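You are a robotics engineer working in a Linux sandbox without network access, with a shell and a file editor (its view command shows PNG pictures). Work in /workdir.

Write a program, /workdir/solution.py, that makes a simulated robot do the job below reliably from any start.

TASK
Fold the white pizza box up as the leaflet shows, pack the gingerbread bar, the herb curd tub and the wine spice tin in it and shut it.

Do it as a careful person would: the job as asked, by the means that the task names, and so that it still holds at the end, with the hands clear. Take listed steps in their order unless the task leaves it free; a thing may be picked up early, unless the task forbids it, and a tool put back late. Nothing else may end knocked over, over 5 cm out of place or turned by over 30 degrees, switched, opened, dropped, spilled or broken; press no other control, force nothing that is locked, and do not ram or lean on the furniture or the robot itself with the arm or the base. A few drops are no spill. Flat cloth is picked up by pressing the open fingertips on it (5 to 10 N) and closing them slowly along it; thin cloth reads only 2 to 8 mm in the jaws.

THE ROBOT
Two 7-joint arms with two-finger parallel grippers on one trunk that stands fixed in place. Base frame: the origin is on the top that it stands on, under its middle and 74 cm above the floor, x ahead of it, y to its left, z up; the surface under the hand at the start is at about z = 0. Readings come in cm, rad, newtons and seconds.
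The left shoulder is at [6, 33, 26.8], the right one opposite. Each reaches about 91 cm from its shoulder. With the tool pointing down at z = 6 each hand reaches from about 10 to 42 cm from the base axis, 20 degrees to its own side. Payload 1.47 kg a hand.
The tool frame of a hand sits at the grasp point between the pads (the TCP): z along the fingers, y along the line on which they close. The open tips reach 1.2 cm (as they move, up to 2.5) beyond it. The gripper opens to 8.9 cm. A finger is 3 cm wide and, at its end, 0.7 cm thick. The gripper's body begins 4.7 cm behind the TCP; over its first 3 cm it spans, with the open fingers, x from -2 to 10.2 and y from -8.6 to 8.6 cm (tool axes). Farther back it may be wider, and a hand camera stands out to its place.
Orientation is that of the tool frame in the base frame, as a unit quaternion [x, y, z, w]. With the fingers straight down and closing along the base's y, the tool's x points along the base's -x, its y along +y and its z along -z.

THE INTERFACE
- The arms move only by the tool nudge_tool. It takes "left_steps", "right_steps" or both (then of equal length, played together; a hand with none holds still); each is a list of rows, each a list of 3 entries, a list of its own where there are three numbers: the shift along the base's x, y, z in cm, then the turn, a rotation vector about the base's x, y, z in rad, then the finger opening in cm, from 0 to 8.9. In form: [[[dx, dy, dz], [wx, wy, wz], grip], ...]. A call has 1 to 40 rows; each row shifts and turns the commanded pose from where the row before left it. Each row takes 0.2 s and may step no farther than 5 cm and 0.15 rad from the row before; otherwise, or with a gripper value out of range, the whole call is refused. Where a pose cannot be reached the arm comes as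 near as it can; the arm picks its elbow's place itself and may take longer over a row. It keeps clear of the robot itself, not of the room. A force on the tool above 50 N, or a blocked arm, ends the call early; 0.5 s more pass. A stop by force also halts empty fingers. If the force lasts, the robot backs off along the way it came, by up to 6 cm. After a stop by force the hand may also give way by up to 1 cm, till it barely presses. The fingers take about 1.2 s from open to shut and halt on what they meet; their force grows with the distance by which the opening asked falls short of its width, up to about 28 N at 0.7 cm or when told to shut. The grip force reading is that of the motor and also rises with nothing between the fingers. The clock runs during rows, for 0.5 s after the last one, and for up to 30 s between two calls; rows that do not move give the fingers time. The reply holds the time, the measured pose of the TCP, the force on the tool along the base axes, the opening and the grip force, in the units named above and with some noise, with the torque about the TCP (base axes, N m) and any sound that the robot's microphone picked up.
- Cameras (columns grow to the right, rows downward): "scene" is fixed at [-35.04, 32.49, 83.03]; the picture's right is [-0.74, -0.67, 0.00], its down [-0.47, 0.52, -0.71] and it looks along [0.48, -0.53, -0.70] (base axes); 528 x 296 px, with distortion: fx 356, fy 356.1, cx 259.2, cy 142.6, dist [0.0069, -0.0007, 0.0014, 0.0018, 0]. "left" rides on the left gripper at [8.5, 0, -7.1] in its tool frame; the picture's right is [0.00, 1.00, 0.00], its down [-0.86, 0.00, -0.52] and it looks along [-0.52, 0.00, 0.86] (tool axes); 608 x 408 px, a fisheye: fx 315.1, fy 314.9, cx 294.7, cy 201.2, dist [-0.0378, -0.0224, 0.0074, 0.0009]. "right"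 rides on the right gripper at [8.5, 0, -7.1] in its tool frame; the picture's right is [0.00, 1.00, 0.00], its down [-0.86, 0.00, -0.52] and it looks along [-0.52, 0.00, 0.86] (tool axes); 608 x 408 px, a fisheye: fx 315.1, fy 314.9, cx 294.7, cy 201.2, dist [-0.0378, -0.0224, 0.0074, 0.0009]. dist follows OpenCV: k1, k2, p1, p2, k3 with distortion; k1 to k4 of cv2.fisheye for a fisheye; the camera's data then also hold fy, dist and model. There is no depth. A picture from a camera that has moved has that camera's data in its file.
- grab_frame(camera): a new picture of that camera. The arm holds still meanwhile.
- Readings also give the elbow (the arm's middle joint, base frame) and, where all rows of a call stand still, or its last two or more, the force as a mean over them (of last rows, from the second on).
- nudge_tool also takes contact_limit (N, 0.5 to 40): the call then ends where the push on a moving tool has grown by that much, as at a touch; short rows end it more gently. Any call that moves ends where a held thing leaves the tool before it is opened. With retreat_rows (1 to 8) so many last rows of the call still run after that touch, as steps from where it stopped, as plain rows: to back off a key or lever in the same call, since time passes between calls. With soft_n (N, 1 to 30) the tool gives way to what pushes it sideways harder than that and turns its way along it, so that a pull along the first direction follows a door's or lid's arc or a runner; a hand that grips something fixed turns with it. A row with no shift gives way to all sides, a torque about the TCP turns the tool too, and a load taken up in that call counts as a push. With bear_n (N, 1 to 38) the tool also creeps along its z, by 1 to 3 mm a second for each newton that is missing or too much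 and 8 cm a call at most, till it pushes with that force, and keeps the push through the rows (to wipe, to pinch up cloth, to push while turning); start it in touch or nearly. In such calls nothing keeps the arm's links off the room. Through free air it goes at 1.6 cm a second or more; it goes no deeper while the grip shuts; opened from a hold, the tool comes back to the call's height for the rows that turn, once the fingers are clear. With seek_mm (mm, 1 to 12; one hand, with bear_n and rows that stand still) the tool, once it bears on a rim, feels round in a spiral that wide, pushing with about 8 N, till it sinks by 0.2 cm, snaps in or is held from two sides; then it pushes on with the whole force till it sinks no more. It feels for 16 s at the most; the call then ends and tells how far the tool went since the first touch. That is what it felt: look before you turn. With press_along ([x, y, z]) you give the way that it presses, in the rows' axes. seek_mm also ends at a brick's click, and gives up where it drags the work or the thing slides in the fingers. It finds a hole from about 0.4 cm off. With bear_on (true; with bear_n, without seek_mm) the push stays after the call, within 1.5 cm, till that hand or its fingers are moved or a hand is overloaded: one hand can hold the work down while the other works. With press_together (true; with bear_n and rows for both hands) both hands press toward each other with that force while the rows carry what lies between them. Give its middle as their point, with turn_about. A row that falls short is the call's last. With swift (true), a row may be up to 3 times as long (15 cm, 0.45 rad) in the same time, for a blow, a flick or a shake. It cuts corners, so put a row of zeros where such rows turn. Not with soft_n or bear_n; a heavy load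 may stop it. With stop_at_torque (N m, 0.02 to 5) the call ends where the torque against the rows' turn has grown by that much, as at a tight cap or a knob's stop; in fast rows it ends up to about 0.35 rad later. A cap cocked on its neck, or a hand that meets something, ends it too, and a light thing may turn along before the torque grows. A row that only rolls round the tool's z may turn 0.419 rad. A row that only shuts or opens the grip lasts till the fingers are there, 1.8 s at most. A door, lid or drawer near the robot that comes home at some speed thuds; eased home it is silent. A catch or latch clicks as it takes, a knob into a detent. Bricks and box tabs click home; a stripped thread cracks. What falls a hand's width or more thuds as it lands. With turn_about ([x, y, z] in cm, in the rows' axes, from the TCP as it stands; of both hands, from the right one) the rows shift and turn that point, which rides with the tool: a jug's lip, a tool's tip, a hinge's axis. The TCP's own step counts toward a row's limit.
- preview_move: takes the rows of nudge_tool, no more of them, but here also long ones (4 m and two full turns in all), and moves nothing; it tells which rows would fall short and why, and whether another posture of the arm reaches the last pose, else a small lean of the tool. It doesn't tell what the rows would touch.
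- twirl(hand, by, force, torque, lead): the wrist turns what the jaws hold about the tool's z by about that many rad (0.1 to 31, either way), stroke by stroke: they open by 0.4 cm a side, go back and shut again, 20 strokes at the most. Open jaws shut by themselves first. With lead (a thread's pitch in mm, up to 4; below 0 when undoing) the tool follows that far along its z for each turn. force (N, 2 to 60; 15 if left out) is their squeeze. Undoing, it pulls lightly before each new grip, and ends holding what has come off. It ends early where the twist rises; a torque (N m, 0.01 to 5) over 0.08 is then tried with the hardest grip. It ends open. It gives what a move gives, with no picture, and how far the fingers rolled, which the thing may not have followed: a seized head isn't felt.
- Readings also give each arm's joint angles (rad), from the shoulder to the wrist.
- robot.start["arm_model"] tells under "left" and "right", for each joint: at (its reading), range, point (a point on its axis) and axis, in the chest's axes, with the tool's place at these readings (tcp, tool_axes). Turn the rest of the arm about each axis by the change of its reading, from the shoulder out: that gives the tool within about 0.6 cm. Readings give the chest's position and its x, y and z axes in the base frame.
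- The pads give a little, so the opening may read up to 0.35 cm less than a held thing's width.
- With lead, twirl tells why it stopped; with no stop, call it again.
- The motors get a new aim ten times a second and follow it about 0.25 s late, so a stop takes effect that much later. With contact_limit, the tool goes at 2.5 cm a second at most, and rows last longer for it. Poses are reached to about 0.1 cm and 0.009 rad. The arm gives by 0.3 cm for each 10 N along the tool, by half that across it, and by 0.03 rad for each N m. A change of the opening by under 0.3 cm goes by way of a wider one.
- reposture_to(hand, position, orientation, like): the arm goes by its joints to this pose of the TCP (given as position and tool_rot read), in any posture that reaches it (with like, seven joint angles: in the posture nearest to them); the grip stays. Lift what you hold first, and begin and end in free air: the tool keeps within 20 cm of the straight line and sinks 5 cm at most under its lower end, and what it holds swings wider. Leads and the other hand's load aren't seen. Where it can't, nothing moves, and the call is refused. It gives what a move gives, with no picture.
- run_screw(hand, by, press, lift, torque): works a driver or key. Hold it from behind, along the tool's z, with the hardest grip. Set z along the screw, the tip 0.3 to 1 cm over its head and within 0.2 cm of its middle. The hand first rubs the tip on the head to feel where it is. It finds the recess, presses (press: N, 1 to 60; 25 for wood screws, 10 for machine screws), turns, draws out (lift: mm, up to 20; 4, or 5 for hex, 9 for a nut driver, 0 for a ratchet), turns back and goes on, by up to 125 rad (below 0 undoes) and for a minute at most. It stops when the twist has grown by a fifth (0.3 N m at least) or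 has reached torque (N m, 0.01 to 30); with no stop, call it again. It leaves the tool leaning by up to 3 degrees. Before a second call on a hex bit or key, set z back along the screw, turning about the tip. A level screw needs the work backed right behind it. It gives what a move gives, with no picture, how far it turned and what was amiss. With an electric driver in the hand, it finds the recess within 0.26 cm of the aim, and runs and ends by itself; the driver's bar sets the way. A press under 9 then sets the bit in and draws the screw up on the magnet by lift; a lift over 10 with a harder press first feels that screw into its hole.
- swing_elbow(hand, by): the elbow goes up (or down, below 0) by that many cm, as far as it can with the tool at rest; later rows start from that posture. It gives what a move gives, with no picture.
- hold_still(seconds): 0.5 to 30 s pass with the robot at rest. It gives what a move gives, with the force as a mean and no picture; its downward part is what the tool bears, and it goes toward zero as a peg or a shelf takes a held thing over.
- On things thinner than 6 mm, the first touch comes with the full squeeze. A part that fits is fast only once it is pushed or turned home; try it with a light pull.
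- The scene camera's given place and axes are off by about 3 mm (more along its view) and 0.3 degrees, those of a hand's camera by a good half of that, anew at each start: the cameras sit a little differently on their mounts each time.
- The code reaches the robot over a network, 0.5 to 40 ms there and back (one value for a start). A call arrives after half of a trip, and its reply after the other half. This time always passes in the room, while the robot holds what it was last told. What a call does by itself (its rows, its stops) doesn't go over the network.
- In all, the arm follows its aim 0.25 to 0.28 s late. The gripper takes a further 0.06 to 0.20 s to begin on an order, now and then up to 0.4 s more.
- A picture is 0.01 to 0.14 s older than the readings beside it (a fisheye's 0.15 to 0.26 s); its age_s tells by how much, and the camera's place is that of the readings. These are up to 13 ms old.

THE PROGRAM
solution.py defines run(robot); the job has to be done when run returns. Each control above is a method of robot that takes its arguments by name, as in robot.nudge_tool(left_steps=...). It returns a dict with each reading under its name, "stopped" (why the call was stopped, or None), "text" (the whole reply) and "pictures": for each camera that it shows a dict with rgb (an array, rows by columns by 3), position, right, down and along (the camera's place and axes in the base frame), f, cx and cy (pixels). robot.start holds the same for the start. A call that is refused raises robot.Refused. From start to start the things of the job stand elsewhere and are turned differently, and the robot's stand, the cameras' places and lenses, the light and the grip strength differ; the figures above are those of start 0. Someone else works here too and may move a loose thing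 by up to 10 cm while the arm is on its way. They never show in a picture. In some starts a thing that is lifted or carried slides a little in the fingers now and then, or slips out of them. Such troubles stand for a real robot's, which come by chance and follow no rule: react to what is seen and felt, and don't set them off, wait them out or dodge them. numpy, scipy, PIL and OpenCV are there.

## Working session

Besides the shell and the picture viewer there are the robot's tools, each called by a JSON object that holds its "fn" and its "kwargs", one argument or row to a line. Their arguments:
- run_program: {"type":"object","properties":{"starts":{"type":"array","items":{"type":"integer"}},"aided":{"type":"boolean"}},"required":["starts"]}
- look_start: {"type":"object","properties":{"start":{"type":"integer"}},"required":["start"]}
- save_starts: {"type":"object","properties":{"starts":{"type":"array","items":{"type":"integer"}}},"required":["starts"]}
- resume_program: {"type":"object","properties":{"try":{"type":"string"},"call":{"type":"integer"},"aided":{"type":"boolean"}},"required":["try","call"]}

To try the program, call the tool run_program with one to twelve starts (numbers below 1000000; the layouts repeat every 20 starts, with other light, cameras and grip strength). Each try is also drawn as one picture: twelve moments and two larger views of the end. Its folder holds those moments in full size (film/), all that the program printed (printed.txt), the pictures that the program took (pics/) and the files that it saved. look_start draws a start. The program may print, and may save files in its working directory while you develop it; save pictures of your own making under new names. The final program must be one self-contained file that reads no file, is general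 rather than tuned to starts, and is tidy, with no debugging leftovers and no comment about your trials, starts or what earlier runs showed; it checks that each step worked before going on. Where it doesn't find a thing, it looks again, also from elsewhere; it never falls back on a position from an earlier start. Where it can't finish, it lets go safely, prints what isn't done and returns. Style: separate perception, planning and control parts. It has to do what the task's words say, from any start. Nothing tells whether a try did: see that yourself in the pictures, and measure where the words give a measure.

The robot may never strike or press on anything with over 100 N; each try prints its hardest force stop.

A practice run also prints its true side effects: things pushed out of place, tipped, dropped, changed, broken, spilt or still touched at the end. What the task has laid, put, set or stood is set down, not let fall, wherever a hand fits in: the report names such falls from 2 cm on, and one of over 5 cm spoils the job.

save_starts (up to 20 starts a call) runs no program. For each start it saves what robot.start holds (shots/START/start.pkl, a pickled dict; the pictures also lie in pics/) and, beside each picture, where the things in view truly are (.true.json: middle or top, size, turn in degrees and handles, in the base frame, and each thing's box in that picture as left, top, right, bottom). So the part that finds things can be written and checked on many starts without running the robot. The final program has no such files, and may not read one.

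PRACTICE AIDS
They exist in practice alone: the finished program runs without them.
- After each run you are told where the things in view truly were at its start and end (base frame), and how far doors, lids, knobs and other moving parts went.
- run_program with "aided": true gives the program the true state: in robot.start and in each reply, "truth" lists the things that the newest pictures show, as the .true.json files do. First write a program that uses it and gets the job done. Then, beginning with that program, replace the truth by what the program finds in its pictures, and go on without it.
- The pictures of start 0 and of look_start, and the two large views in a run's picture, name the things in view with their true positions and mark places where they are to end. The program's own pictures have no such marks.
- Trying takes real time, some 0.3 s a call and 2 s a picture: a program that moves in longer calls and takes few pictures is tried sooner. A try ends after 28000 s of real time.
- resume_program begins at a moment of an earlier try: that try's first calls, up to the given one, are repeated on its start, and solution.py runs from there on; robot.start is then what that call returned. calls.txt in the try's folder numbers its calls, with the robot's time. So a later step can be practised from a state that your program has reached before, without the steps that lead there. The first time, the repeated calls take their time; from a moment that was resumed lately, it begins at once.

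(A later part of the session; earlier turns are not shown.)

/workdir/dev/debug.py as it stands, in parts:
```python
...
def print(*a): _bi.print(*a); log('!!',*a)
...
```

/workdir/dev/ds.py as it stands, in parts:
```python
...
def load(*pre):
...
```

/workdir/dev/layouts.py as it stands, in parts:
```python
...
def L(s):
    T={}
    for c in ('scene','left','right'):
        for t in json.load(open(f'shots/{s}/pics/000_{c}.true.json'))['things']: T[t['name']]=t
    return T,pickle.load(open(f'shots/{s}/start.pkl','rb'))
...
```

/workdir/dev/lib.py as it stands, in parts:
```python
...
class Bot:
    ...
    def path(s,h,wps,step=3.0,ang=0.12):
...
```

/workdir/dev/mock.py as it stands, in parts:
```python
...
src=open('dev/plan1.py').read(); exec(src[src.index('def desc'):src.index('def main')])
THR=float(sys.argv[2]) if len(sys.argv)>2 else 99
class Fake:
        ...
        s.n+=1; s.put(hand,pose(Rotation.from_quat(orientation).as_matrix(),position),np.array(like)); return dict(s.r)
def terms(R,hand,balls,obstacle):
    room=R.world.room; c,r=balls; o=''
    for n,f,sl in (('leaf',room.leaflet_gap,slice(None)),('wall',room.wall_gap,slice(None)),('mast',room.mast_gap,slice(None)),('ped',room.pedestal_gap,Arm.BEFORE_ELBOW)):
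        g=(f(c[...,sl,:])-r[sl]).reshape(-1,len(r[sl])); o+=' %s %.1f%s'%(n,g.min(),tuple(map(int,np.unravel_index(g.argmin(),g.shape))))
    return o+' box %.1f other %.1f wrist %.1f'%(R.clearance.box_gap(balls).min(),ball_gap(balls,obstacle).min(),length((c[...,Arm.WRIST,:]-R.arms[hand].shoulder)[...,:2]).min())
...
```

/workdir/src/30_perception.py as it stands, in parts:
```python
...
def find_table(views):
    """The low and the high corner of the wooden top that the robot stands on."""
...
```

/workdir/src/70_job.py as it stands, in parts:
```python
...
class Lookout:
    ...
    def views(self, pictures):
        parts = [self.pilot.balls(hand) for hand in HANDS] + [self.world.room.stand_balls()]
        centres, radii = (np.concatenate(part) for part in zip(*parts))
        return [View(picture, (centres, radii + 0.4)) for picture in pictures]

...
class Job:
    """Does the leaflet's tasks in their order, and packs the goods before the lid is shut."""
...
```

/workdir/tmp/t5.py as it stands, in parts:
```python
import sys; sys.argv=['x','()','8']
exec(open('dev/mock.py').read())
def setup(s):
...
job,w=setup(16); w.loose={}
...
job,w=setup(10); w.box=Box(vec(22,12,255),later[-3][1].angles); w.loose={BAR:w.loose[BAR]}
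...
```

View /workdir/runs/069_start10/film.png

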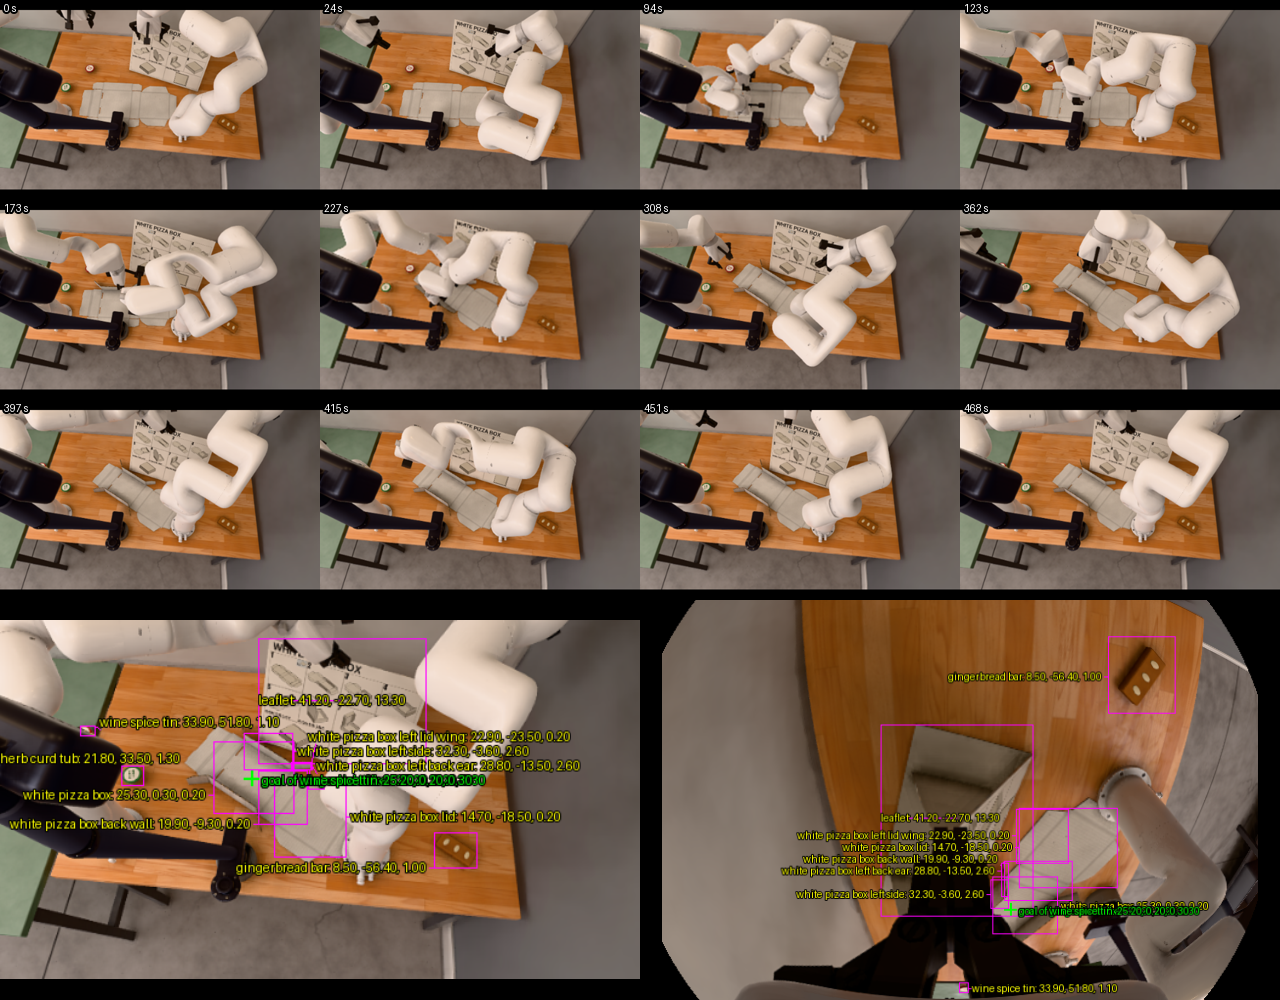

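```bash
cd /workdir && tail -12 runs/069_start10/log.txt | cut -c1-220; ls runs/069_start10/pics | grep png | tail -40 | tr '\n' ' '; sed -n '/^def find_good/,/^def [a-z_]*(/p' src/30_perception.py
```

```text
#96   saw [ 26.2   0.  150. ]
#124   saw [ 26.   0. 150.] RS=26(19)
#124 == fold up the right side t240
#153   saw [ 25.5   0.4 150.5] RS=89(92) RFE=-43(-41) RBE=-40(-41)
#153 == fold in the left front ear t293
#153   slide R:SideGrip to [ 34.  24. 135.] c2.0+0.1 ['wine spice tin']
#161   carry wine spice tin left 240 -12 c1.2 [35.5 23.6] to [ 34.  52. 270.] true [35.4 23.  66. ]
#176   saw [ 25.4   0.6 150.8]
#225 !! Could not fold in the left front ear, as the wine spice tin is not to be found.
#231   saw [ 25.5   0.3 150.8]
#280 !! Stopped, as the wine spice tin is not to be found. Not done: folding the left front ear, folding the right front ear, folding the left back ear, folding the right back ear, rolling the front wall, folding the bac
#280 END cpu 105 real 543 LS=92 LBE=-40
228_scene.png 232_left.png 233_right.png 234_scene.png 238_left.png 239_right.png 240_scene.png 244_left.png 245_right.png 246_scene.png 251_left.png 252_right.png 253_scene.png 257_left.png 258_right.png 259_scene.png 263_left.png 264_right.png 265_scene.png 269_left.png 270_right.png 271_scene.png 275_left.png 276_right.png 277_scene.png 281_left.png 282_right.png 283_scene.png 287_left.png 288_right.png 289_scene.png 293_left.png 294_right.png 295_scene.png 299_left.png 300_right.png 301_scene.png 306_left.png 307_right.png 308_scene.png def find_good(views, room, good, near=None, radius=np.inf, floor=0.0):
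    """The place of a good that stands at floor height within a radius of a place, or None."""
    def peak(view, near, radius, yaws, pixels_per_cm):
        low, high = np.maximum(room.table[0], near[:2] - radius), np.minimum(room.table[1], near[:2] + radius)
        points = plane(low - 6, high + 6, floor + good.height, pixels_per_cm)
        possible = (view.sample(np.float32(view.open), points) * room.on_top(points, 2)
                    * (length(points[..., :2] - near[:2]) < radius))
        rgb, best = view.sample(view.rgb, points), (0, near)
        for yaw in yaws if good is BAR else [0]:
            likeness = possible * good_likeness(good, rgb, good_pattern(good, yaw, pixels_per_cm))
            at = np.unravel_index(likeness.argmax(), likeness.shape)
            if likeness[at] > best[0]:
                best = likeness[at], vec(*points[at][:2], yaw)
        return best

    def closely(view):
        place = peak(view, 0 * Z if near is None else near, radius, range(0, 180, 12), 3)[1]
        likeness, place = peak(view, place, min(radius, 1), place[2] + np.arange(-8, 9, 2), 8)
        good_enough = likeness > (0.42 if good is BAR else 0.2)
        return good_enough * (likeness + 0.2 * (view.camera["model"] == "fisheye")), place

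    rating, place = max(map(closely, views), key=lambda result: result[0])
    return place if rating else None
```

```bash
cd /workdir && cat src/50_planner.py
```

```text
# ======================================================================================
# Planning: where the box is to lie, which hand does what, and how the hands get there
# ======================================================================================

CLASH = 20.0


def penalty(gap, wanted):
    """The cost of a gap that is narrower than wanted; one that closes costs a CLASH more."""
    return 5 * np.maximum(wanted - gap, 0) ** 2 + CLASH * (gap < 0.1)


def beyond(value, soft, hard):
    """The cost of a value that passes a soft limit on its way to a hard one."""
    share = (value - soft) / (hard - soft)
    return 3 * np.maximum(share, 0) ** 2 + CLASH * (share > 1)


def ball_gap(first, second):
    """The least gap between two sets of balls, each given as centres and radii."""
    (a, a_radii), (b, b_radii) = first, second
    square = ((a * a).sum(-1)[..., :, None] + (b * b).sum(-1)[..., None, :]
              - 2 * a @ np.swapaxes(b, -1, -2))
    return (np.sqrt(np.abs(square)) - np.add.outer(a_radii, b_radii)).min((-1, -2))


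def hidden(eye, points, balls):
    """For each point, whether one of the balls is in the way from an eye (1 x 3) to it."""
    centres, radii = balls
    along = unit(points - eye) @ np.swapaxes(centres - eye, -1, -2)
    return ((along > 0) & ((length(centres - eye) ** 2 - radii ** 2)[..., None, :] < along ** 2)).any(-1)


def merged(balls):
    """One set of balls from the sets of several moments."""
    centres, radii = balls
    return centres.reshape(*centres.shape[:-3], -1, 3), np.tile(radii, centres.shape[-3])


def swept(ways):
    """The balls that a hand fills at any of these ways."""
    centres, radii = hand_balls([way.grip for way in ways])
    return merged((apply(np.array([way.pose for way in ways]), centres), radii))


class Clearance:
    """Rates postures of the arms and places of the box: 0 is easy, and CLASH or more won't do."""

    def __init__(self, world, arms):
        self.world, self.arms = world, arms

    @staticmethod
    def strain(joints):
        """The cost of joints near their limits, and of a wrist that is nearly straight."""
        _, _, _, elbow, roll, pitch, turn = np.moveaxis(np.abs(joints), -1, 0)
        return (beyond(elbow, 2.85, 3.08) + beyond(roll, 1.7, 2.4) + beyond(turn, 2.6, 2.95)
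                + beyond(pitch, 0.5, 0.2) + beyond(pitch, 2.1, 2.6))

    def in_room(self, hand, balls):
        """The cost of an arm's balls against the room and the robot's own stand."""
        (centres, radii), room = balls, self.world.room

        def gap(distance, part=slice(None)):
            return (distance(centres[..., part, :]) - radii[part]).min(-1)

        return (beyond(length((centres[..., Arm.WRIST, :] - self.arms[hand].shoulder)[..., :2]), 14, 9)
                + penalty(gap(room.leaflet_gap), 2) + penalty(gap(room.wall_gap), 2)
                + penalty(gap(room.mast_gap), 1.5) + penalty(gap(room.pedestal_gap, Arm.BEFORE_ELBOW), 1.5)
                + penalty(gap(lambda points: points[..., 2], Arm.BEHIND_FINGERS), 1))

    def track(self, hand, ways, frames=np.eye(4)):
        """The cost of a run of ways, carried by each of the frames, and the balls at each way."""
        poses = frames[..., None, :, :] @ np.array([way.pose for way in ways])
        return self.run(hand, poses, [way.grip for way in ways])

    def run(self, hand, poses, grips):
        """The cost of going through a run of poses, and the balls at each of them."""
        joints, reached = self.arms[hand].solve(poses)
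        balls = self.arms[hand].balls(joints, grips)
        cost = self.strain(joints) + self.in_room(hand, balls) + 3 * CLASH * ~reached
        jump = np.abs(np.diff(joints, axis=-2)).max((-1, -2), initial=0)
        return cost.max(-1) + CLASH * (jump > 2.6), balls

    def box_gap(self, balls):
        (centres, radii), box = balls, self.world.box
        if box is None:
            return np.full(centres.shape[:-2], np.inf)
        return (box.gap(apply(np.linalg.inv(box.frame), centres)) - radii).min(-1)

    def among_things(self, balls, but=None):
        """The cost of balls against the box and the loose goods, leaving out one of these."""
        return penalty(self.box_gap(balls), 1) + sum(
            penalty(ball_gap(balls, good_balls(*each)), 0.8) for each in self.world.goods(but))

    def within_box(self, motion, shapes):
        """The cost of a motion against the panels that it is not meant to touch."""
        centres, radii = balls = swept(motion.keys)
        gaps = [(shape.gap(centres, motion.touches) - radii).min() for shape in shapes]
        if isinstance(motion, Press):
            gaps += [ball_gap(balls, good_balls(*each)) for each in self.world.packed.items()]
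        return penalty(min(gaps) + 0.4, 0.9)

    def lying(self, shape, frames):
        """The cost of the box against the room, and its outline as balls, for each frame.

        Card that lies flat slides under the robot's stand, but nothing may meet the leaflet.
        """
        room, outline = self.world.room, shape.outline()
        points = apply(frames, outline)
        stand, raised = np.minimum(room.mast_gap(points), room.pedestal_gap(points)), outline[:, 2] > 0.8
        cost = (penalty(np.minimum(room.leaflet_gap(points), room.wall_gap(points)).min(-1), 1.5)
                + penalty(stand[..., raised].min(-1, initial=9), 1.5)
                + 0.1 * np.maximum(-stand.min(-1), 0) + 3 * ~room.on_top(points).all(-1))
        return cost, (points, np.full(len(outline), 0.8))

    def intruders(self, balls):
        """For each loose good, whether these balls come too near it."""
        flags = [ball_gap(balls, good_balls(*each)) < 0.7 for each in self.world.goods()]
        return np.stack(flags, -1) if flags else np.zeros(balls[0].shape[:-2] + (0,), bool)


def crowding(balls):
    """The cost of the balls of one hand or two against each other."""
    return penalty(ball_gap(*balls), 1.5) if len(balls) == 2 else np.zeros(balls[0][0].shape[:-2])


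Slide = namedtuple("Slide", "cost cast places balls")
Plan = namedtuple("Plan", "cost cast slide in_the_way balls")


class Stager:
    """Chooses for a step its cast and the box's place, and how the box is slid there.

    Places are chosen from a grid before the robot, with an eye to the steps that are to follow.
    """

    SLIDE_COST = 4.0
    PARK_COST = 2.0
    GRID = grid(np.arange(12, 35, 2), np.arange(-24, 29, 4), np.arange(0, 360, 15))

    def __init__(self, clearance):
        self.clearance, self.world = clearance, clearance.world
        self.ratings, self.failures = {}, []

    def plan(self, step, later, may_slide, toll=lambda: 0):
        """Later is a list of the steps to come, each with the box as it will find it.

        Toll gives any further cost of the step with the box where the world then has it.
        """
        box = self.world.box
        places = box.place[None]
        costs, casts = self._rate(step, box, places)
        best, slide = 0, None
        if may_slide and box.ajar > 45:
            ahead = self._ahead(later)
            efforts = self._effort(places, self.GRID)[0]
            totals = self._rating(step, box) + ahead + efforts + self._setback(step, self.GRID)
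            here = self._setback(step, places)[0] + toll() + ahead[efforts.argmin()]
            if costs[0] + here > totals.min():
                short = np.argsort(totals)[:60]
                places = np.vstack([places, self.GRID[short]])
                costs, casts = self._rate(step, box, places)
                others = ahead[short] + self._setback(step, places[1:])
                best, slide = self._choose(places, costs + np.r_[here, others], toll)
        frame = on_table(places[best])
        balls = [self.clearance.lying(box.folded(shape), frame)[1] for shape in step.shapes]
        balls += [swept([key.carried(frame) for key in motion.keys]) for _, motion in casts[best]]
        balls += slide.balls if slide else []
        flags = np.any([self.clearance.intruders(each) for each in balls], 0)
        return Plan(costs[best] + (slide.cost if slide else 0), casts[best], slide,
                    [good for (good, _), flag in zip(self.world.goods(), flags) if flag], balls)

    def _effort(self, starts, goals):
        """What it costs at least to slide the box from each start to each goal."""
        offsets = goals - starts[:, None]
        return self.SLIDE_COST + 0.025 * length(offsets[..., :2]) + 0.012 * np.abs(wrap(offsets[..., 2]))

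    def _rating(self, step, box):
        """The cost of a step at each place of the grid; the box turns far only with its lid up."""
        if step.name not in self.ratings:
            near = np.abs(wrap(self.GRID[:, 2] - box.place[2])) <= (135 if box.height_of("flap") > 6 else 50)
            near[near] = self.clearance.lying(box, on_table(self.GRID[near]))[0] < CLASH
            self.ratings[step.name] = np.full(len(self.GRID), 10 * CLASH)
            self.ratings[step.name][near] = self._rate(step, box, self.GRID[near])[0]
        return self.ratings[step.name]

    def _ahead(self, later):
        """For each place of the grid, the least cost of all later steps from there."""
        ahead = np.zeros(len(self.GRID))
        for step, box in reversed(later):
            ahead = ahead + self._rating(step, box)
            if box.ajar > 45:
                goals = np.argsort(ahead)[:100]
                ahead = np.minimum(ahead, (self._effort(self.GRID, self.GRID[goals]) + ahead[goals]).min(1))
        return ahead

    def _choose(self, places, costs, toll):
        """The index of the best place, the first being the present one, and the slide to it."""
        totals = costs + self._effort(places[:1], places)[0]
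        best, slide, least, rated = 0, None, costs[0], []
        for index in np.argsort(totals[1:]) + 1:
            fresh = all(np.abs((places[index] - each) / (5, 5, 10)).max() > 1 for each in rated)
            if totals[index] < least and fresh:
                rated.append(places[index])
                candidate = self._slide(places[index])
                with self.world.supposing(box=self.world.box._replace(place=places[index])):
                    total = totals[index] + candidate.cost + toll()
                if total < least:
                    best, slide, least = index, candidate, total
        return best, slide

    def failed(self, step):
        """Notes that a step went wrong, so that it is next tried at another place."""
        self.failures.append((step.name, self.world.box.place))

    def _setback(self, step, places):
        costs = np.zeros(len(places))
        for place in [place for name, place in self.failures if name == step.name]:
            costs += 2.5 * (self._effort(place[None], places)[0] < self.SLIDE_COST + 0.2)
        return costs

    def _rate(self, step, box, places):
        """For each place, the cost of the best cast of a step, and that cast.

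        The two arms are tested against each other only where all else is hopeful.
        """
        clearance, frames = self.clearance, on_table(places)
        shapes = [box.folded(shape) for shape in step.shapes]
        lying = [clearance.lying(shape, frames) for shape in shapes]
        covered = np.any([clearance.intruders(balls) for _, balls in lying], 0)
        casts, cast_costs = self._handy(step.casts, shapes)
        tracks, met = {}, {}
        for role in {role for cast in casts for role in cast}:
            tracks[role], balls = clearance.track(role[0], role[1].keys, frames)
            met[role] = covered | clearance.intruders(merged(balls))
        bounds = cast_costs[:, None] + np.max([cost for cost, _ in lying], 0) + [
            sum(tracks[role] for role in cast) + self.PARK_COST * np.any([met[role] for role in cast], 0).sum(-1)
            for cast in casts]
        costs, chosen = np.full(len(places), np.inf), bounds.argmin(0)
        hopeful = (bounds < bounds.min() + 8) | (np.arange(len(places)) == 0)
        for index in np.argsort(bounds.min(1)):
            at = np.flatnonzero(hopeful[index] & (bounds[index] < costs - 0.1))
            if len(at):
                exact = bounds[index, at] + crowding([merged(clearance.track(hand, motion.keys, frames[at])[1])
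                                                      for hand, motion in casts[index]])
                chosen[at[exact < costs[at]]] = index
                costs[at] = np.minimum(costs[at], exact)
        return np.where(np.isinf(costs), bounds.min(0) + CLASH, costs), [casts[index] for index in chosen]

    def _handy(self, casts, shapes):
        """The casts whose hands best fit the box and each other, and their costs at any place."""
        motions = {motion for cast in casts for _, motion in cast}
        own = {motion: motion.cost + self.clearance.within_box(motion, shapes) for motion in motions}
        hands = {motion: swept(motion.keys) for motion in motions}
        costs = np.array([sum(own[motion] for _, motion in cast) for cast in casts])
        kept = costs + [crowding([hands[motion] for _, motion in cast]) for cast in casts] < costs.min() + 6
        kept |= not kept.any()
        return list(itertools.compress(casts, kept)), costs[kept]

    def _slide(self, goal):
        """The best way to slide the box to a place, straight or in a bow."""
        clearance, box = self.clearance, self.world.box
        share = np.linspace(0, 1, 13)[:, None]
        bows = grid((0, -4, 4), (0, -8, 8), (0, -15, 15))
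        offset = np.r_[goal[:2] - box.place[:2], wrap(goal[2] - box.place[2])]
        paths = box.place + share * offset + bows[:, None] * np.sin(np.pi * share)
        lying, (outlines, radii) = clearance.lying(box, on_table(paths))
        costs = (np.maximum(lying - lying[:, :1], 0).max(1) + np.abs(bows) @ (0.04, 0.04, 0.02)
                 + self.PARK_COST * clearance.intruders((outlines, radii)).any(1).sum(-1))
        kept = np.argsort(costs)[:3]
        frames = on_table(paths[kept, ::3])
        casts, cast_costs = self._handy(sliding_casts(box, offset[2]), [box])
        tracks, arms = {}, {}
        for role in {role for cast in casts for role in cast}:
            hand, motion = role
            ends = clearance.track(hand, motion.keys, frames[0, [0, -1]])[0].max()
            along, arms[role] = clearance.run(hand, frames @ motion.keys[-1].pose, 0)
            tracks[role] = np.maximum(ends, along)
        totals = [costs[kept] + cost + sum(tracks[role] for role in cast)
                  + crowding([arms[role] for role in cast]).max(1) for cast, cost in zip(casts, cast_costs)]
        cast, path = np.unravel_index(np.argmin(totals), np.shape(totals))
        return Slide(totals[cast][path], casts[cast], paths[kept[path]], [merged((outlines[kept[path]], radii))])


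Route = namedtuple("Route", "cost lift postures drop balls")
Pick = namedtuple("Pick", "cost hand turn pitch")
Carry = namedtuple("Carry", "cost pick hover grasp path release goal floor")


class Router:
    """Finds the ways of one hand through the air, past any balls that stand for the other arm."""

    LOW, HIGH = 3.2, 6.0
    RELAY_COST = 6.0
    RELAY_SPOTS = grid(np.arange(12, 45, 6), np.arange(-48, 43, 6), [0])
    DETOUR = vec(0.5, 0.7, 0, 0.7, 0.6, 0.7, 0)

    def __init__(self, clearance):
        self.clearance, self.world, self.arms = clearance, clearance.world, clearance.arms

    def _passing(self, hand, balls, obstacles=(), but=None):
        return (self.clearance.in_room(hand, balls) + self.clearance.among_things(balls, but)
                + sum(penalty(ball_gap(balls, each), 2.5) for each in obstacles))

    def routes(self, hand, joints, start, goal, obstacles):
        """Routes, the best first: straight to lift, by the joints to drop, and straight to goal.

        Where no single swing of the joints is free, it is made in two, by way of another posture.
        """
        arm, grip = self.arms[hand], max(start.grip, goal.grip)
        (rising, lifts, firsts), (sinking, drops, lasts) = (
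            self._legs(hand, end, grip, obstacles) for end in (start, goal))
        firsts[0] = joints
        swing = partial(self._swing, hand, grip, obstacles)
        costs = rising[:, None] + swing(firsts[:, None], lasts) + sinking
        options = [(costs[a, b], a, b, [lasts[b]]) for a, b in np.ndindex(costs.shape)]
        if costs.min() > 5:
            share = np.random.default_rng(0).uniform(-1, 1, (150, 7))
            vias = (firsts[1] + lasts[1]) / 2 + share * (self.DETOUR + np.abs(firsts[1] - lasts[1]) / 2)
            vias[:, 2] = 0
            vias = vias[(vias[:, 3] > 0.5) & (vias[:, 5] > 0.5) & (Clearance.strain(vias) < 1)]
            out = rising[:, None] + swing(firsts[:, None], vias)
            back = sinking[:, None] + swing(vias, lasts[:, None])
            options += [(1 + out[a, v] + back[b, v], a, b, [vias[v], lasts[b]])
                        for v, (a, b) in enumerate(zip(out.argmin(0), back.argmin(0)))]
        routes = []
        for cost, a, b, postures in sorted(options, key=lambda option: option[0])[:8]:
            path = np.linspace([firsts[a], *postures[:-1]], postures, 10).reshape(-1, 7)
            routes.append(Route(cost, lifts[a], postures, drops[b], merged(arm.balls(path, grip))))
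        return routes

    def _legs(self, hand, end, grip, obstacles):
        """Ways that lie straight off the end of a route, with their costs and their postures."""
        outward = np.sign(self.arms[hand].shoulder[1]) * Y
        offsets = np.array([0 * Z, 8 * Z, 18 * Z, 8 * Z + 12 * outward, 10 * Z - 8 * X, 10 * Z + 8 * X])
        poses = np.array([between(end.pose, end.shifted(offset).pose, 4) for offset in offsets])
        costs, balls = self.clearance.run(hand, poses, grip)
        costs += 0.05 * length(offsets) + self._passing(hand, balls, obstacles).max(1)
        costs[0] = 0
        return costs, [end.shifted(offset) for offset in offsets], self.arms[hand].solve(poses[:, -1])[0]

    def _swing(self, hand, grip, obstacles, first, last):
        """The cost of going evenly from the joint angles first to those of last."""
        arm, path = self.arms[hand], np.linspace(first, last, 15)
        tips = arm.links(path)[1][..., :3, 3]
        chord = unit(tips[-1] - tips[0])
        off_line = length(np.cross(tips - tips[0], chord)).max(0)
        sag = np.minimum(tips[0], tips[-1])[..., 2] - tips[..., 2].min(0)
        costs = self._passing(hand, arm.balls(path[1:], grip), obstacles)
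        return (costs.max(0) + costs.mean(0) - costs[-1] + 0.1 * np.abs(last - first).max(-1)
                + (beyond(off_line, 15, 20) + beyond(sag, 3, 5)) / 4)

    def viewpoint(self, hand, joints, points, obstacles, other_eye=None):
        """A way from which the hand's camera sees points from above, and leaves them in the other's sight."""
        side, target = np.sign(self.arms[hand].shoulder[1]), (points.min(0) + points.max(0)) / 2
        offsets = grid((0, -5, 5, 10, 16), (22, 16, 10, 0, -10, 30, 40, 50), (45, 52))
        ways = [viewing(target * (1, 1, 0) + offset * (1, side, 1), target, top)
                for top in (X, -X, Y, -Y) for offset in offsets]
        poses = np.array([way.pose for way in ways])
        costs, (centres, radii) = self.clearance.run(hand, poses[:, None], 0)
        costs += self._passing(hand, (centres[:, 0], radii + 1.5), obstacles)
        costs += 0.25 * np.abs(self.arms[hand].solve(poses)[0] - joints).max(-1)
        unseen = ~in_picture(poses, points)
        for balls in obstacles:
            unseen |= hidden(apply(poses, np.array([CAMERA_MOUNT])), points, balls)
        if other_eye is not None:
            costs += 6 * hidden(other_eye, points, (centres[:, 0], radii)).mean(-1)
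        return ways[np.argmin(costs + 6 * unseen.mean(-1) + np.tile(0.12 * length(offsets - offsets[0]), 4))]

    def picks(self, good):
        """The handy ways to take hold of a good where it stands, the best first."""
        place, picks = self.world.loose[good], []
        turns = np.arange(0, 360, 180 if good is BAR else 15)
        frames = on_table(place + np.outer(turns, Z))
        for hand, pitch in itertools.product(HANDS, (0, -12, 12, -24, 24)):
            grasp = grasp_on(good, pitch).opened(good.width + 2.5)
            costs, balls = self.clearance.track(hand, [grasp.shifted(7 * Z), grasp], frames)
            costs = costs + self.clearance.among_things(merged(balls), good) + abs(pitch) / 30
            costs += 0.02 * length(place[:2] - self.arms[hand].shoulder[:2])
            picks += [Pick(cost, hand, turn, pitch) for cost, turn in zip(costs, turns)]
        best = {}
        for pick in sorted(picks):
            best.setdefault((pick.hand, pick.pitch, pick.turn // 120), pick)
        return [pick for pick in best.values() if pick.cost < min(picks).cost + 5]

    def _room_at(self, good, spots, needed):
        """The cost of standing a good at each spot, clear of the needed balls."""
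        room, box = self.world.room, self.world.box
        balls = spots[:, None] * (1, 1, 0) + Z, vec(good.length / 2)
        others = [good_balls(*each) for each in self.world.goods(good)]
        others += [self.clearance.lying(box, box.frame)[1], room.stand_balls(), *needed]
        gaps = np.min([ball_gap(balls, each) for each in others] + [room.leaflet_gap(balls[0][:, 0]) - 8], 0)
        return penalty(gaps / 3, 1.5) + CLASH * ~room.on_top(spots, 8)

    def parking_spots(self, good, needed):
        """Free spots far out on the good's side of the table."""
        place = self.world.loose[good]
        spots = grid(np.arange(14, 55, 4), np.sign(place[1]) * np.arange(24, 62, 4), [0])
        reach = np.min([length(spots - arm.shoulder * (1, 1, 0)) for arm in self.arms.values()], 0)
        costs = (self._room_at(good, spots, needed) + beyond(reach, 28, 20)
                 + 0.1 * np.maximum(52 - np.abs(spots[:, 1]), 0) + 0.02 * length(spots - place * (1, 1, 0)))
        return spots[np.argsort(costs)[:4]]

    def packing(self, good, picks):
        """The carry into the box, or else to a spot on the table from which that is easier."""
        best = self._berthing(good, picks)
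        least = best.cost - self.RELAY_COST
        if least < 3:
            return best
        spots = self.RELAY_SPOTS[self._room_at(good, self.RELAY_SPOTS, []) < 3]
        for count in (4, 50):
            relays = [self._best_carry(good, picks, spot + grid([0], [0], range(0, 360, 30)), 0.0, count)
                      for spot in spots]
            for relay in sorted(relays, key=lambda carry: carry.cost):
                if relay.cost + 1.5 < least:
                    with self.world.supposing(loose={**self.world.loose, good: relay.goal}):
                        total = relay.cost + self._berthing(good, self.picks(good)).cost
                    if total < least:
                        best, least = relay, total
            if least < CLASH:
                break
        return best

    def awkwardness(self, good):
        """What speaks against packing a good with the box where it is; a relay can make up for the carry."""
        picks = self.picks(good)
        taking = min(picks).cost
        return max(taking - 4, 0) + np.clip(self._berthing(good, picks).cost - taking - 5, 0, 10)

    def parking(self, good, picks, needed):
        goals = [spot + yaw * Z for spot in self.parking_spots(good, needed) for yaw in range(0, 360, 90)]
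        return self._best_carry(good, picks, goals, 0.0)

    def _berthing(self, good, picks):
        goals = [self.world.box.to_base(good.berth + turn * Z) for turn in (0, 180)]
        return self._best_carry(good, picks, goals, CARD)

    def _best_carry(self, good, picks, goals, floor, count=12):
        """The best of so many carries, those that end most easily at one of the goals."""
        ends = [pick.cost + self.clearance.track(pick.hand, [grasp_on(good, pick.pitch)], on_table(goals))[0]
                for pick in picks]
        hopeful = zip(*np.unravel_index(np.argsort(ends, axis=None)[:count], np.shape(ends)))
        return min((self.carry(good, picks[p], goals[g], floor) for p, g in hopeful), key=lambda carry: carry.cost)

    def carry(self, good, pick, goal, floor):
        """The best way to carry a good to a place at floor height; it is lifted no higher than needed."""
        start = self.world.loose[good] + pick.turn * Z
        share, turn = np.linspace(0, 1, 25)[:, None], wrap(goal[2] - start[2])
        bows = grid((0, -7, 7, -15, 15, -25, 25), (0.6, 1, 1.7), (turn, turn - np.copysign(360, turn)))
        chord = (goal - start) * (1, 1, 0)
        width, timing, turns = bows.T[..., None, None]
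        paths = (start + share * chord + width * np.sin(np.pi * share ** timing) * unit(np.cross(Z, chord))
                 + turns * np.clip(1.5 * share ** timing - 0.1, 0, 1) * Z)
        frames, grasp = shift(self.LOW * Z) @ on_table(paths), grasp_on(good, pick.pitch)
        rim = good_rim(good)
        near = self.clearance.box_gap((apply(frames, rim), 0)) < 2.5
        frames[..., 2, 3] += (self.HIGH - self.LOW) * maximum_filter1d(near, 3, axis=1)
        costs, balls = self.clearance.run(pick.hand, frames @ grasp.pose, good.width)
        load, room = apply(frames, rim), self.world.room
        passing = (self._passing(pick.hand, balls, but=good) + penalty(self.clearance.box_gap((load, 0)), 0.7)
                   + penalty(np.minimum.reduce([room.leaflet_gap(load), room.mast_gap(load),
                                                room.pedestal_gap(load)]).min(-1), 2))
        costs = pick.cost + costs + passing.max(1) + np.abs(bows - Y) @ (0.04, 0.1, 0.005) + 0.1 * near.sum(1)
        best = costs.argmin()
        first = grasp.carried(on_table(start))
        return Carry(costs[best], pick, first.shifted(7 * Z).opened(good.width + 2.5), first,
                     [grasp.carried(frame).opened(0) for frame in frames[best]],
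                     grasp.carried(shift(floor * Z) @ on_table(paths[best, -1])), goal, floor)
```

```bash
cd /workdir && cat dev/pic.py | head -30; grep -n "grab_frame" runs/069_start10/calls.txt | sed -n '60,200p' | awk '{print $0}' | cut -c1-60 | grep -n "17[0-9]\b" | head; python3 - <<'E'
import pickle
S=pickle.load(open('runs/069_start10/states.pkl','rb'))
print(type(S),list(S)[:20])
k=list(S)[-1]; print(S[k] if len(str(S[k]))<1500 else str(S[k])[:1500])
E
sed -n '/^def find_table/,/^def [a-z_]*(/p' src/30_perception.py; sed -n '/^class Room/,/^class World/p' src/20_world_model.py
```

```text
"""pic.py RUN scale cols CALL[l|r|s]... : pictures of the last snap before each call, cropped about the picture's middle"""
import sys,glob,cv2,numpy as np
run=glob.glob('/workdir/runs/%s*'%sys.argv[1])[0]; sc=float(sys.argv[2]); cols=int(sys.argv[3])
calls=[int(l.split()[0]) for l in open(run+'/calls.txt') if 'grab_frame' in l]
fs=[f for f in sorted(glob.glob(run+'/pics/*.png'),key=lambda f:int(f.split('/')[-1].split('_')[0])) if '/000_' not in f]
calls=calls[-len(fs):]
ims=[]
for a in sys.argv[4:]:
    n=int(a.rstrip('lrsF')); cams=[c for c in a if c in 'lrs'] or ['l','r']
    for c in cams:
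        k,f=[(k,f) for k,f in zip(calls,fs) if k<=n and f.split('_')[-1][0]==c][-1]
        im=cv2.imread(f)
        im=cv2.resize(im,(608,408)) if c=='s' else im
        if 'F' not in a: im=im[20:320,130:480]
        im=cv2.resize(im,None,fx=sc,fy=sc,interpolation=cv2.INTER_CUBIC); cv2.putText(im,'%d%s'%(k,c),(4,16),0,.5,(0,255,255),1); ims.append(im)
while len(ims)%cols: ims.append(np.zeros_like(ims[0]))
cv2.imwrite('/workdir/tmp/a.png',np.vstack([np.hstack(ims[i:i+cols]) for i in range(0,len(ims),cols)]))
<class 'dict'> [25, 50, 78, 124, 153]
{'box': (array([ 25.5,   0.4, 150.5]), {'base': 0.0, 'front wall': 0.0, 'wall top': 0.0, 'inner wall': 0.0, 'back wall': 0.0, 'lid': 0.0, 'flap': 0.0, 'left side': np.float64(94.5), 'left wing': 0.0, 'left front ear': np.float64(-43.75), 'left back ear': np.float64(-41.25), 'right side': np.float64(89.0), 'right wing': 0.0, 'right front ear': np.float64(-43.0), 'right back ear': np.float64(-40.25)}), 'loose': {'wine spice tin': array([35.20833333, 23.125     ,  0.        ]), 'herb curd tub': array([21.875, 33.875,  0.   ]), 'gingerbread bar': array([  9.   , -56.125,  58.   ])}, 'packed': {}, 'table': (array([ -8., -72.]), array([63., 48.])), 'leaflet': array([  41.75,  -23.  , -104.5 ]), 'left': 11, 'start': {'arm_model': {'left': {'at': [0.66916, -0.34226, -0.26512, 2.11691, -0.09023, 1.35664, -2.70334], 'range': [[-3.05433, 3.05433], [-2.02458, 2.05949], [-3.05433, 3.05433], [-0.05236, 3.15905], [-3.05433, 3.05433], [-1.65806, 3.10669], [-3.05433, 3.05433]], 'point': [[6.0, 33.0, 0.0], [6.0, 33.0, 0.0], [-1.71, 39.1, 27.6], [2.88, 37.22, 29.3], [34.97, 22.97, 29.57], [34.97, 22.97, 29.57], [41.86, 19.74, 19.87]], 'axis': [[0.0, 0.0, -1.0], [0.6203, 0.7844, 0.0], [0.2633, -0.2082, -0.942], [0.405, 0.9101, -0.088], [-0.885, 0.4143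, 0.2124], [0.424, 0.9057, 0.0001], [0.0, -0.0001, 1.0]], 'slides': [False, False, False, False, False, False, False], 'tcp': [41.86, 19.74, 4.89], 'tool_axes': [[-1.0, -0.0003, 0.0], [-0.0003, 1.0, 0.0001], [0.0, 0.0001, -1.0]]}, 'right': {'at': [1
def find_table(views):
    """The low and the high corner of the wooden top that the robot stands on."""
    points = plane((-40, -130), (110, 130), 0, 1)
    wood = np.uint8(np.any([view.sample(view.cardness, points) < -0.6 for view in views], 0))
    patches = cv2.connectedComponents(cv2.morphologyEx(wood, cv2.MORPH_OPEN, np.ones((3, 3))))[1]
    top = np.isin(patches, patches[cv2.erode(wood, np.ones((6, 6))) > 0])
    if not top.any():
        raise Trouble("the table is not to be seen")
    return points[top][:, :2].min(0), points[top][:, :2].max(0)


def find_white_thing(views, room, solids_at, places, masked=()):
class Room:
    """The table with the walls behind it and to its right, the leaflet and the robot's stand."""

    LEAFLET_HALF_WIDTH = 21.0
    LEAFLET_PROFILE = ((3.85, 26.5), (-9.65, 0), (9.65, 0))

    def __init__(self, shoulders):
        self.shoulders = shoulders
        self.table = None
        self.leaflet = None

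    def on_top(self, points, margin=0.0):
        low, high = self.table
        return ((points[..., :2] > low + margin) & (points[..., :2] < high - margin)).all(-1)

    @classmethod
    def leaflet_sheets(cls, place):
        """The corners of the leaflet's printed face and of the foot that it stands on."""
        edges = [[(s * cls.LEAFLET_HALF_WIDTH, y, z) for s in SIGNS] for y, z in cls.LEAFLET_PROFILE]
        return [apply(on_table(place), np.array(a + b)) for a, b in zip(edges, edges[1:])]

    def leaflet_gap(self, points):
        """The distance from the leaflet; until that is found, from wherever it may stand."""
        (ridge, top), (front, _), (rear, _) = self.LEAFLET_PROFILE
        above = points[..., 2] - top
        if self.leaflet is None:
            return np.maximum(above, self.table[1][0] / 3 - points[..., 0])
        local = apply(np.linalg.inv(on_table(self.leaflet)), points)
        face = (local - front * Y) @ unit(vec(0, -top, ridge - front))
        across = np.maximum(np.maximum(face, above), local[..., 1] - rear)
        beside = np.abs(local[..., 0]) - self.LEAFLET_HALF_WIDTH
        return np.where((across > 0) & (beside > 0), np.hypot(across, beside),
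                        np.maximum(across, beside))

    def wall_gap(self, points):
        low, high = self.table
        return np.minimum(high[0] - points[..., 0], points[..., 1] - low[1])

    @staticmethod
    def mast_gap(points):
        bracket = length(points - np.clip(points, (-13, -2.3, 7), (5.6, 2.3, 11.5)))
        return np.minimum(bracket, np.minimum(cylinder_gap(points, (0, 0), 4.8, 7),
                                              cylinder_gap(points, (0, 0), 2.2, 150)))

    def pedestal_gap(self, points):
        return np.minimum(*(cylinder_gap(points, shoulder, 6.5, shoulder[2] + 5)
                            for shoulder in self.shoulders))

    def stand_balls(self):
        """Centres and radii of balls that cover the mast and the pedestals of the arms."""
        balls = [(0, 0, z, 5.8) for z in (1, 5)] + [(x, 0, 9.5, 3.6) for x in range(-12, 4, 3)]
        balls += [(0, 0, z, 2.8) for z in range(12, 90, 3)]
        balls += [(x, y, z, 7.4) for x, y, _ in self.shoulders for z in range(0, 32, 5)]
        return np.array(balls)[:, :3], np.array(balls)[:, 3]


class World:
```

```bash
cd /workdir && cat tmp/t5.py | head -40; cat > tmp/t9.py <<'E'
import sys,glob,time; sys.path.insert(0,'dev')
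src=open('dev/mock.py').read(); exec(src[:src.index('def terms')].replace("float(sys.argv[2]) if len(sys.argv)>2 else 99","99"))
for s in range(20):
    T,d=L(s); job=Job(Fake(d)); t=find_table(job.lookout.views(d['pictures'].values()))
    print(s,t[0],t[1],[ (n[:4],[int(v) for v in T[n]['centre'][:2]]) for n in ('herb curd tub','wine spice tin','gingerbread bar','leaflet')])
E
python3 tmp/t9.py; sed -n '/^def foreseen/,$p' src/40_motions.py; grep -n "lower" src/40_motions.py
```

```text
import sys; sys.argv=['x','()','8']
exec(open('dev/mock.py').read())
def setup(s):
    T,d=L(s); robot=Fake(d); job=Job(robot); w=job.world; lo=job.lookout
    pl=lambda n:vec(*T[n]['centre'][:2],T[n]['yaw']%360)
    w.room.table=find_table(lo.views(d['pictures'].values()))
    w.room.leaflet=pl('leaflet'); w.box=Box(pl('white pizza box'),dict.fromkeys(PANELS,0)); w.loose={g:pl(g.name) for g in GOODS}
    return job,w
job,w=setup(16); w.loose={}
later=foreseen(w.box,job.tasks)
G=job.stager.GRID
for step,box in later:
    if 'lid' in step.name and 'wings' not in step.name and 'press' not in step.name:
        r=job.stager._rating(step,box); i=np.argsort(r)[:6]; print(step.name,[(tuple(map(int,G[k])),round(r[k],1)) for k in i])
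        if step.action=='lift_lid':
            for k in i[:4]:
                c,casts=job.stager._rate(step,box,G[k:k+1]); explain(job.stager.clearance,step,casts[0],G[k],box)
job,w=setup(10); w.box=Box(vec(22,12,255),later[-3][1].angles); w.loose={BAR:w.loose[BAR]}
for pk in job.router.picks(BAR):
    c=job.router.carry(BAR,pk,vec(12,-18,180),0); P=np.array([p.pose for p in c.path]); q,ok=job.router.arms[pk.hand].solve(P)
    load=apply(P@np.linalg.inv(grasp_on(BAR,pk.pitch).pose),good_rim(BAR))
    print(pk,c.cost,np.abs(np.diff(q,axis=0)).max(0),w.room.pedestal_gap(load).min(),P[::4,:2,3].tolist())
0 [ -8. -82.] [62. 38.] [('herb', [17, 21]), ('wine', [40, 10]), ('ging', [10, -58]), ('leaf', [48, -22])]
1 [ -7. -77.] [62. 43.] [('herb', [19, 18]), ('wine', [33, 19]), ('ging', [33, -47]), ('leaf', [49, -11])]
2 [ -7. -81.] [62. 38.] [('herb', [2, 11]), ('wine', [28, 12]), ('ging', [11, -58]), ('leaf', [46, -11])]
3 [ -7. -61.] [62. 58.] [('herb', [19, 32]), ('wine', [31, 21]), ('ging', [37, -32]), ('leaf', [49, 5])]
4 [ -7. -82.] [62. 38.] [('herb', [1, 12]), ('wine', [10, 18]), ('ging', [29, -64]), ('leaf', [43, -30])]
5 [ -7. -71.] [62. 49.] [('herb', [0, 14]), ('wine', [19, 34]), ('ging', [27, -54]), ('leaf', [44, -22])]
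6 [ -7. -61.] [62. 57.] [('herb', [23, 29]), ('wine', [29, 38]), ('ging', [21, -33]), ('leaf', [49, -4])]
7 [ -7. -82.] [62. 38.] [('herb', [34, 9]), ('wine', [10, 13]), ('ging', [29, -62]), ('leaf', [48, -19])]
8 [ -7. -81.] [62. 37.] [('herb', [24, 17]), ('wine', [29, 6]), ('ging', [16, -57]), ('leaf', [40, -24])]
9 [ -7. -72.] [63. 47.] [('herb', [0, 10]), ('wine', [19, 19]), ('ging', [3, -48]), ('leaf', [42, -13])]
10 [ -7. -72.] [63. 48.] [('herb', [21, 33]), ('wine', [35, 23]), ('ging', [8, -56]), ('leaf', [41, -22])]
11 [ -8. -82.] [62. 38.] [('herb', [24, 19]), ('wine', [7, 9]), ('ging', [13, -58]), ('leaf', [45, -15])]
12 [ -7. -82.] [62. 37.] [('herb', [11, 11]), ('wine', [39, 9]), ('ging', [19, -63]), ('leaf', [48, -26])]
13 [ -7. -61.] [62. 58.] [('herb', [17, 39]), ('wine', [44, 27]), ('ging', [31, -40]), ('leaf', [46, -6])]
14 [ -7. -82.] [62. 38.] [('herb', [15, 15]), ('wine', [33, 22]), ('ging', [6, -63]), ('leaf', [46, -8])]
15 [ -7. -83.] [62. 38.] [('herb', [24, 20]), ('wine', [23, 12]), ('ging', [24, -55]), ('leaf', [42, -24])]
16 [ -7. -50.] [62. 69.] [('herb', [38, 29]), ('wine', [29, 45]), ('ging', [16, -23]), ('leaf', [43, 0])]
17 [ -7. -61.] [62. 58.] [('herb', [20, 30]), ('wine', [36, 32]), ('ging', [20, -34]), ('leaf', [47, -6])]
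18 [ -7. -62.] [62. 58.] [('herb', [28, 43]), ('wine', [23, 32]), ('ging', [37, -39]), ('leaf', [45, -3])]
19 [ -7. -76.] [63. 44.] [('herb', [15, 18]), ('wine', [38, 0]), ('ging', [17, -55]), ('leaf', [44, -26])]
def foreseen(box, tasks):
    """The steps that these tasks will take if all goes well, each with the box as it finds it."""
    steps = []
    for task in tasks:
        while not task.done(box):
            steps.append((task.next_step(box), box))
            box = box.folded(steps[-1][0].outcomes[0])
    return steps
452:    """The lid is lowered until its wings are inside, its flap is tucked in, and it is pressed."""
456:        return Step("lower the lid with its wings inside", "lower_lid", either_way(*pegs),
```

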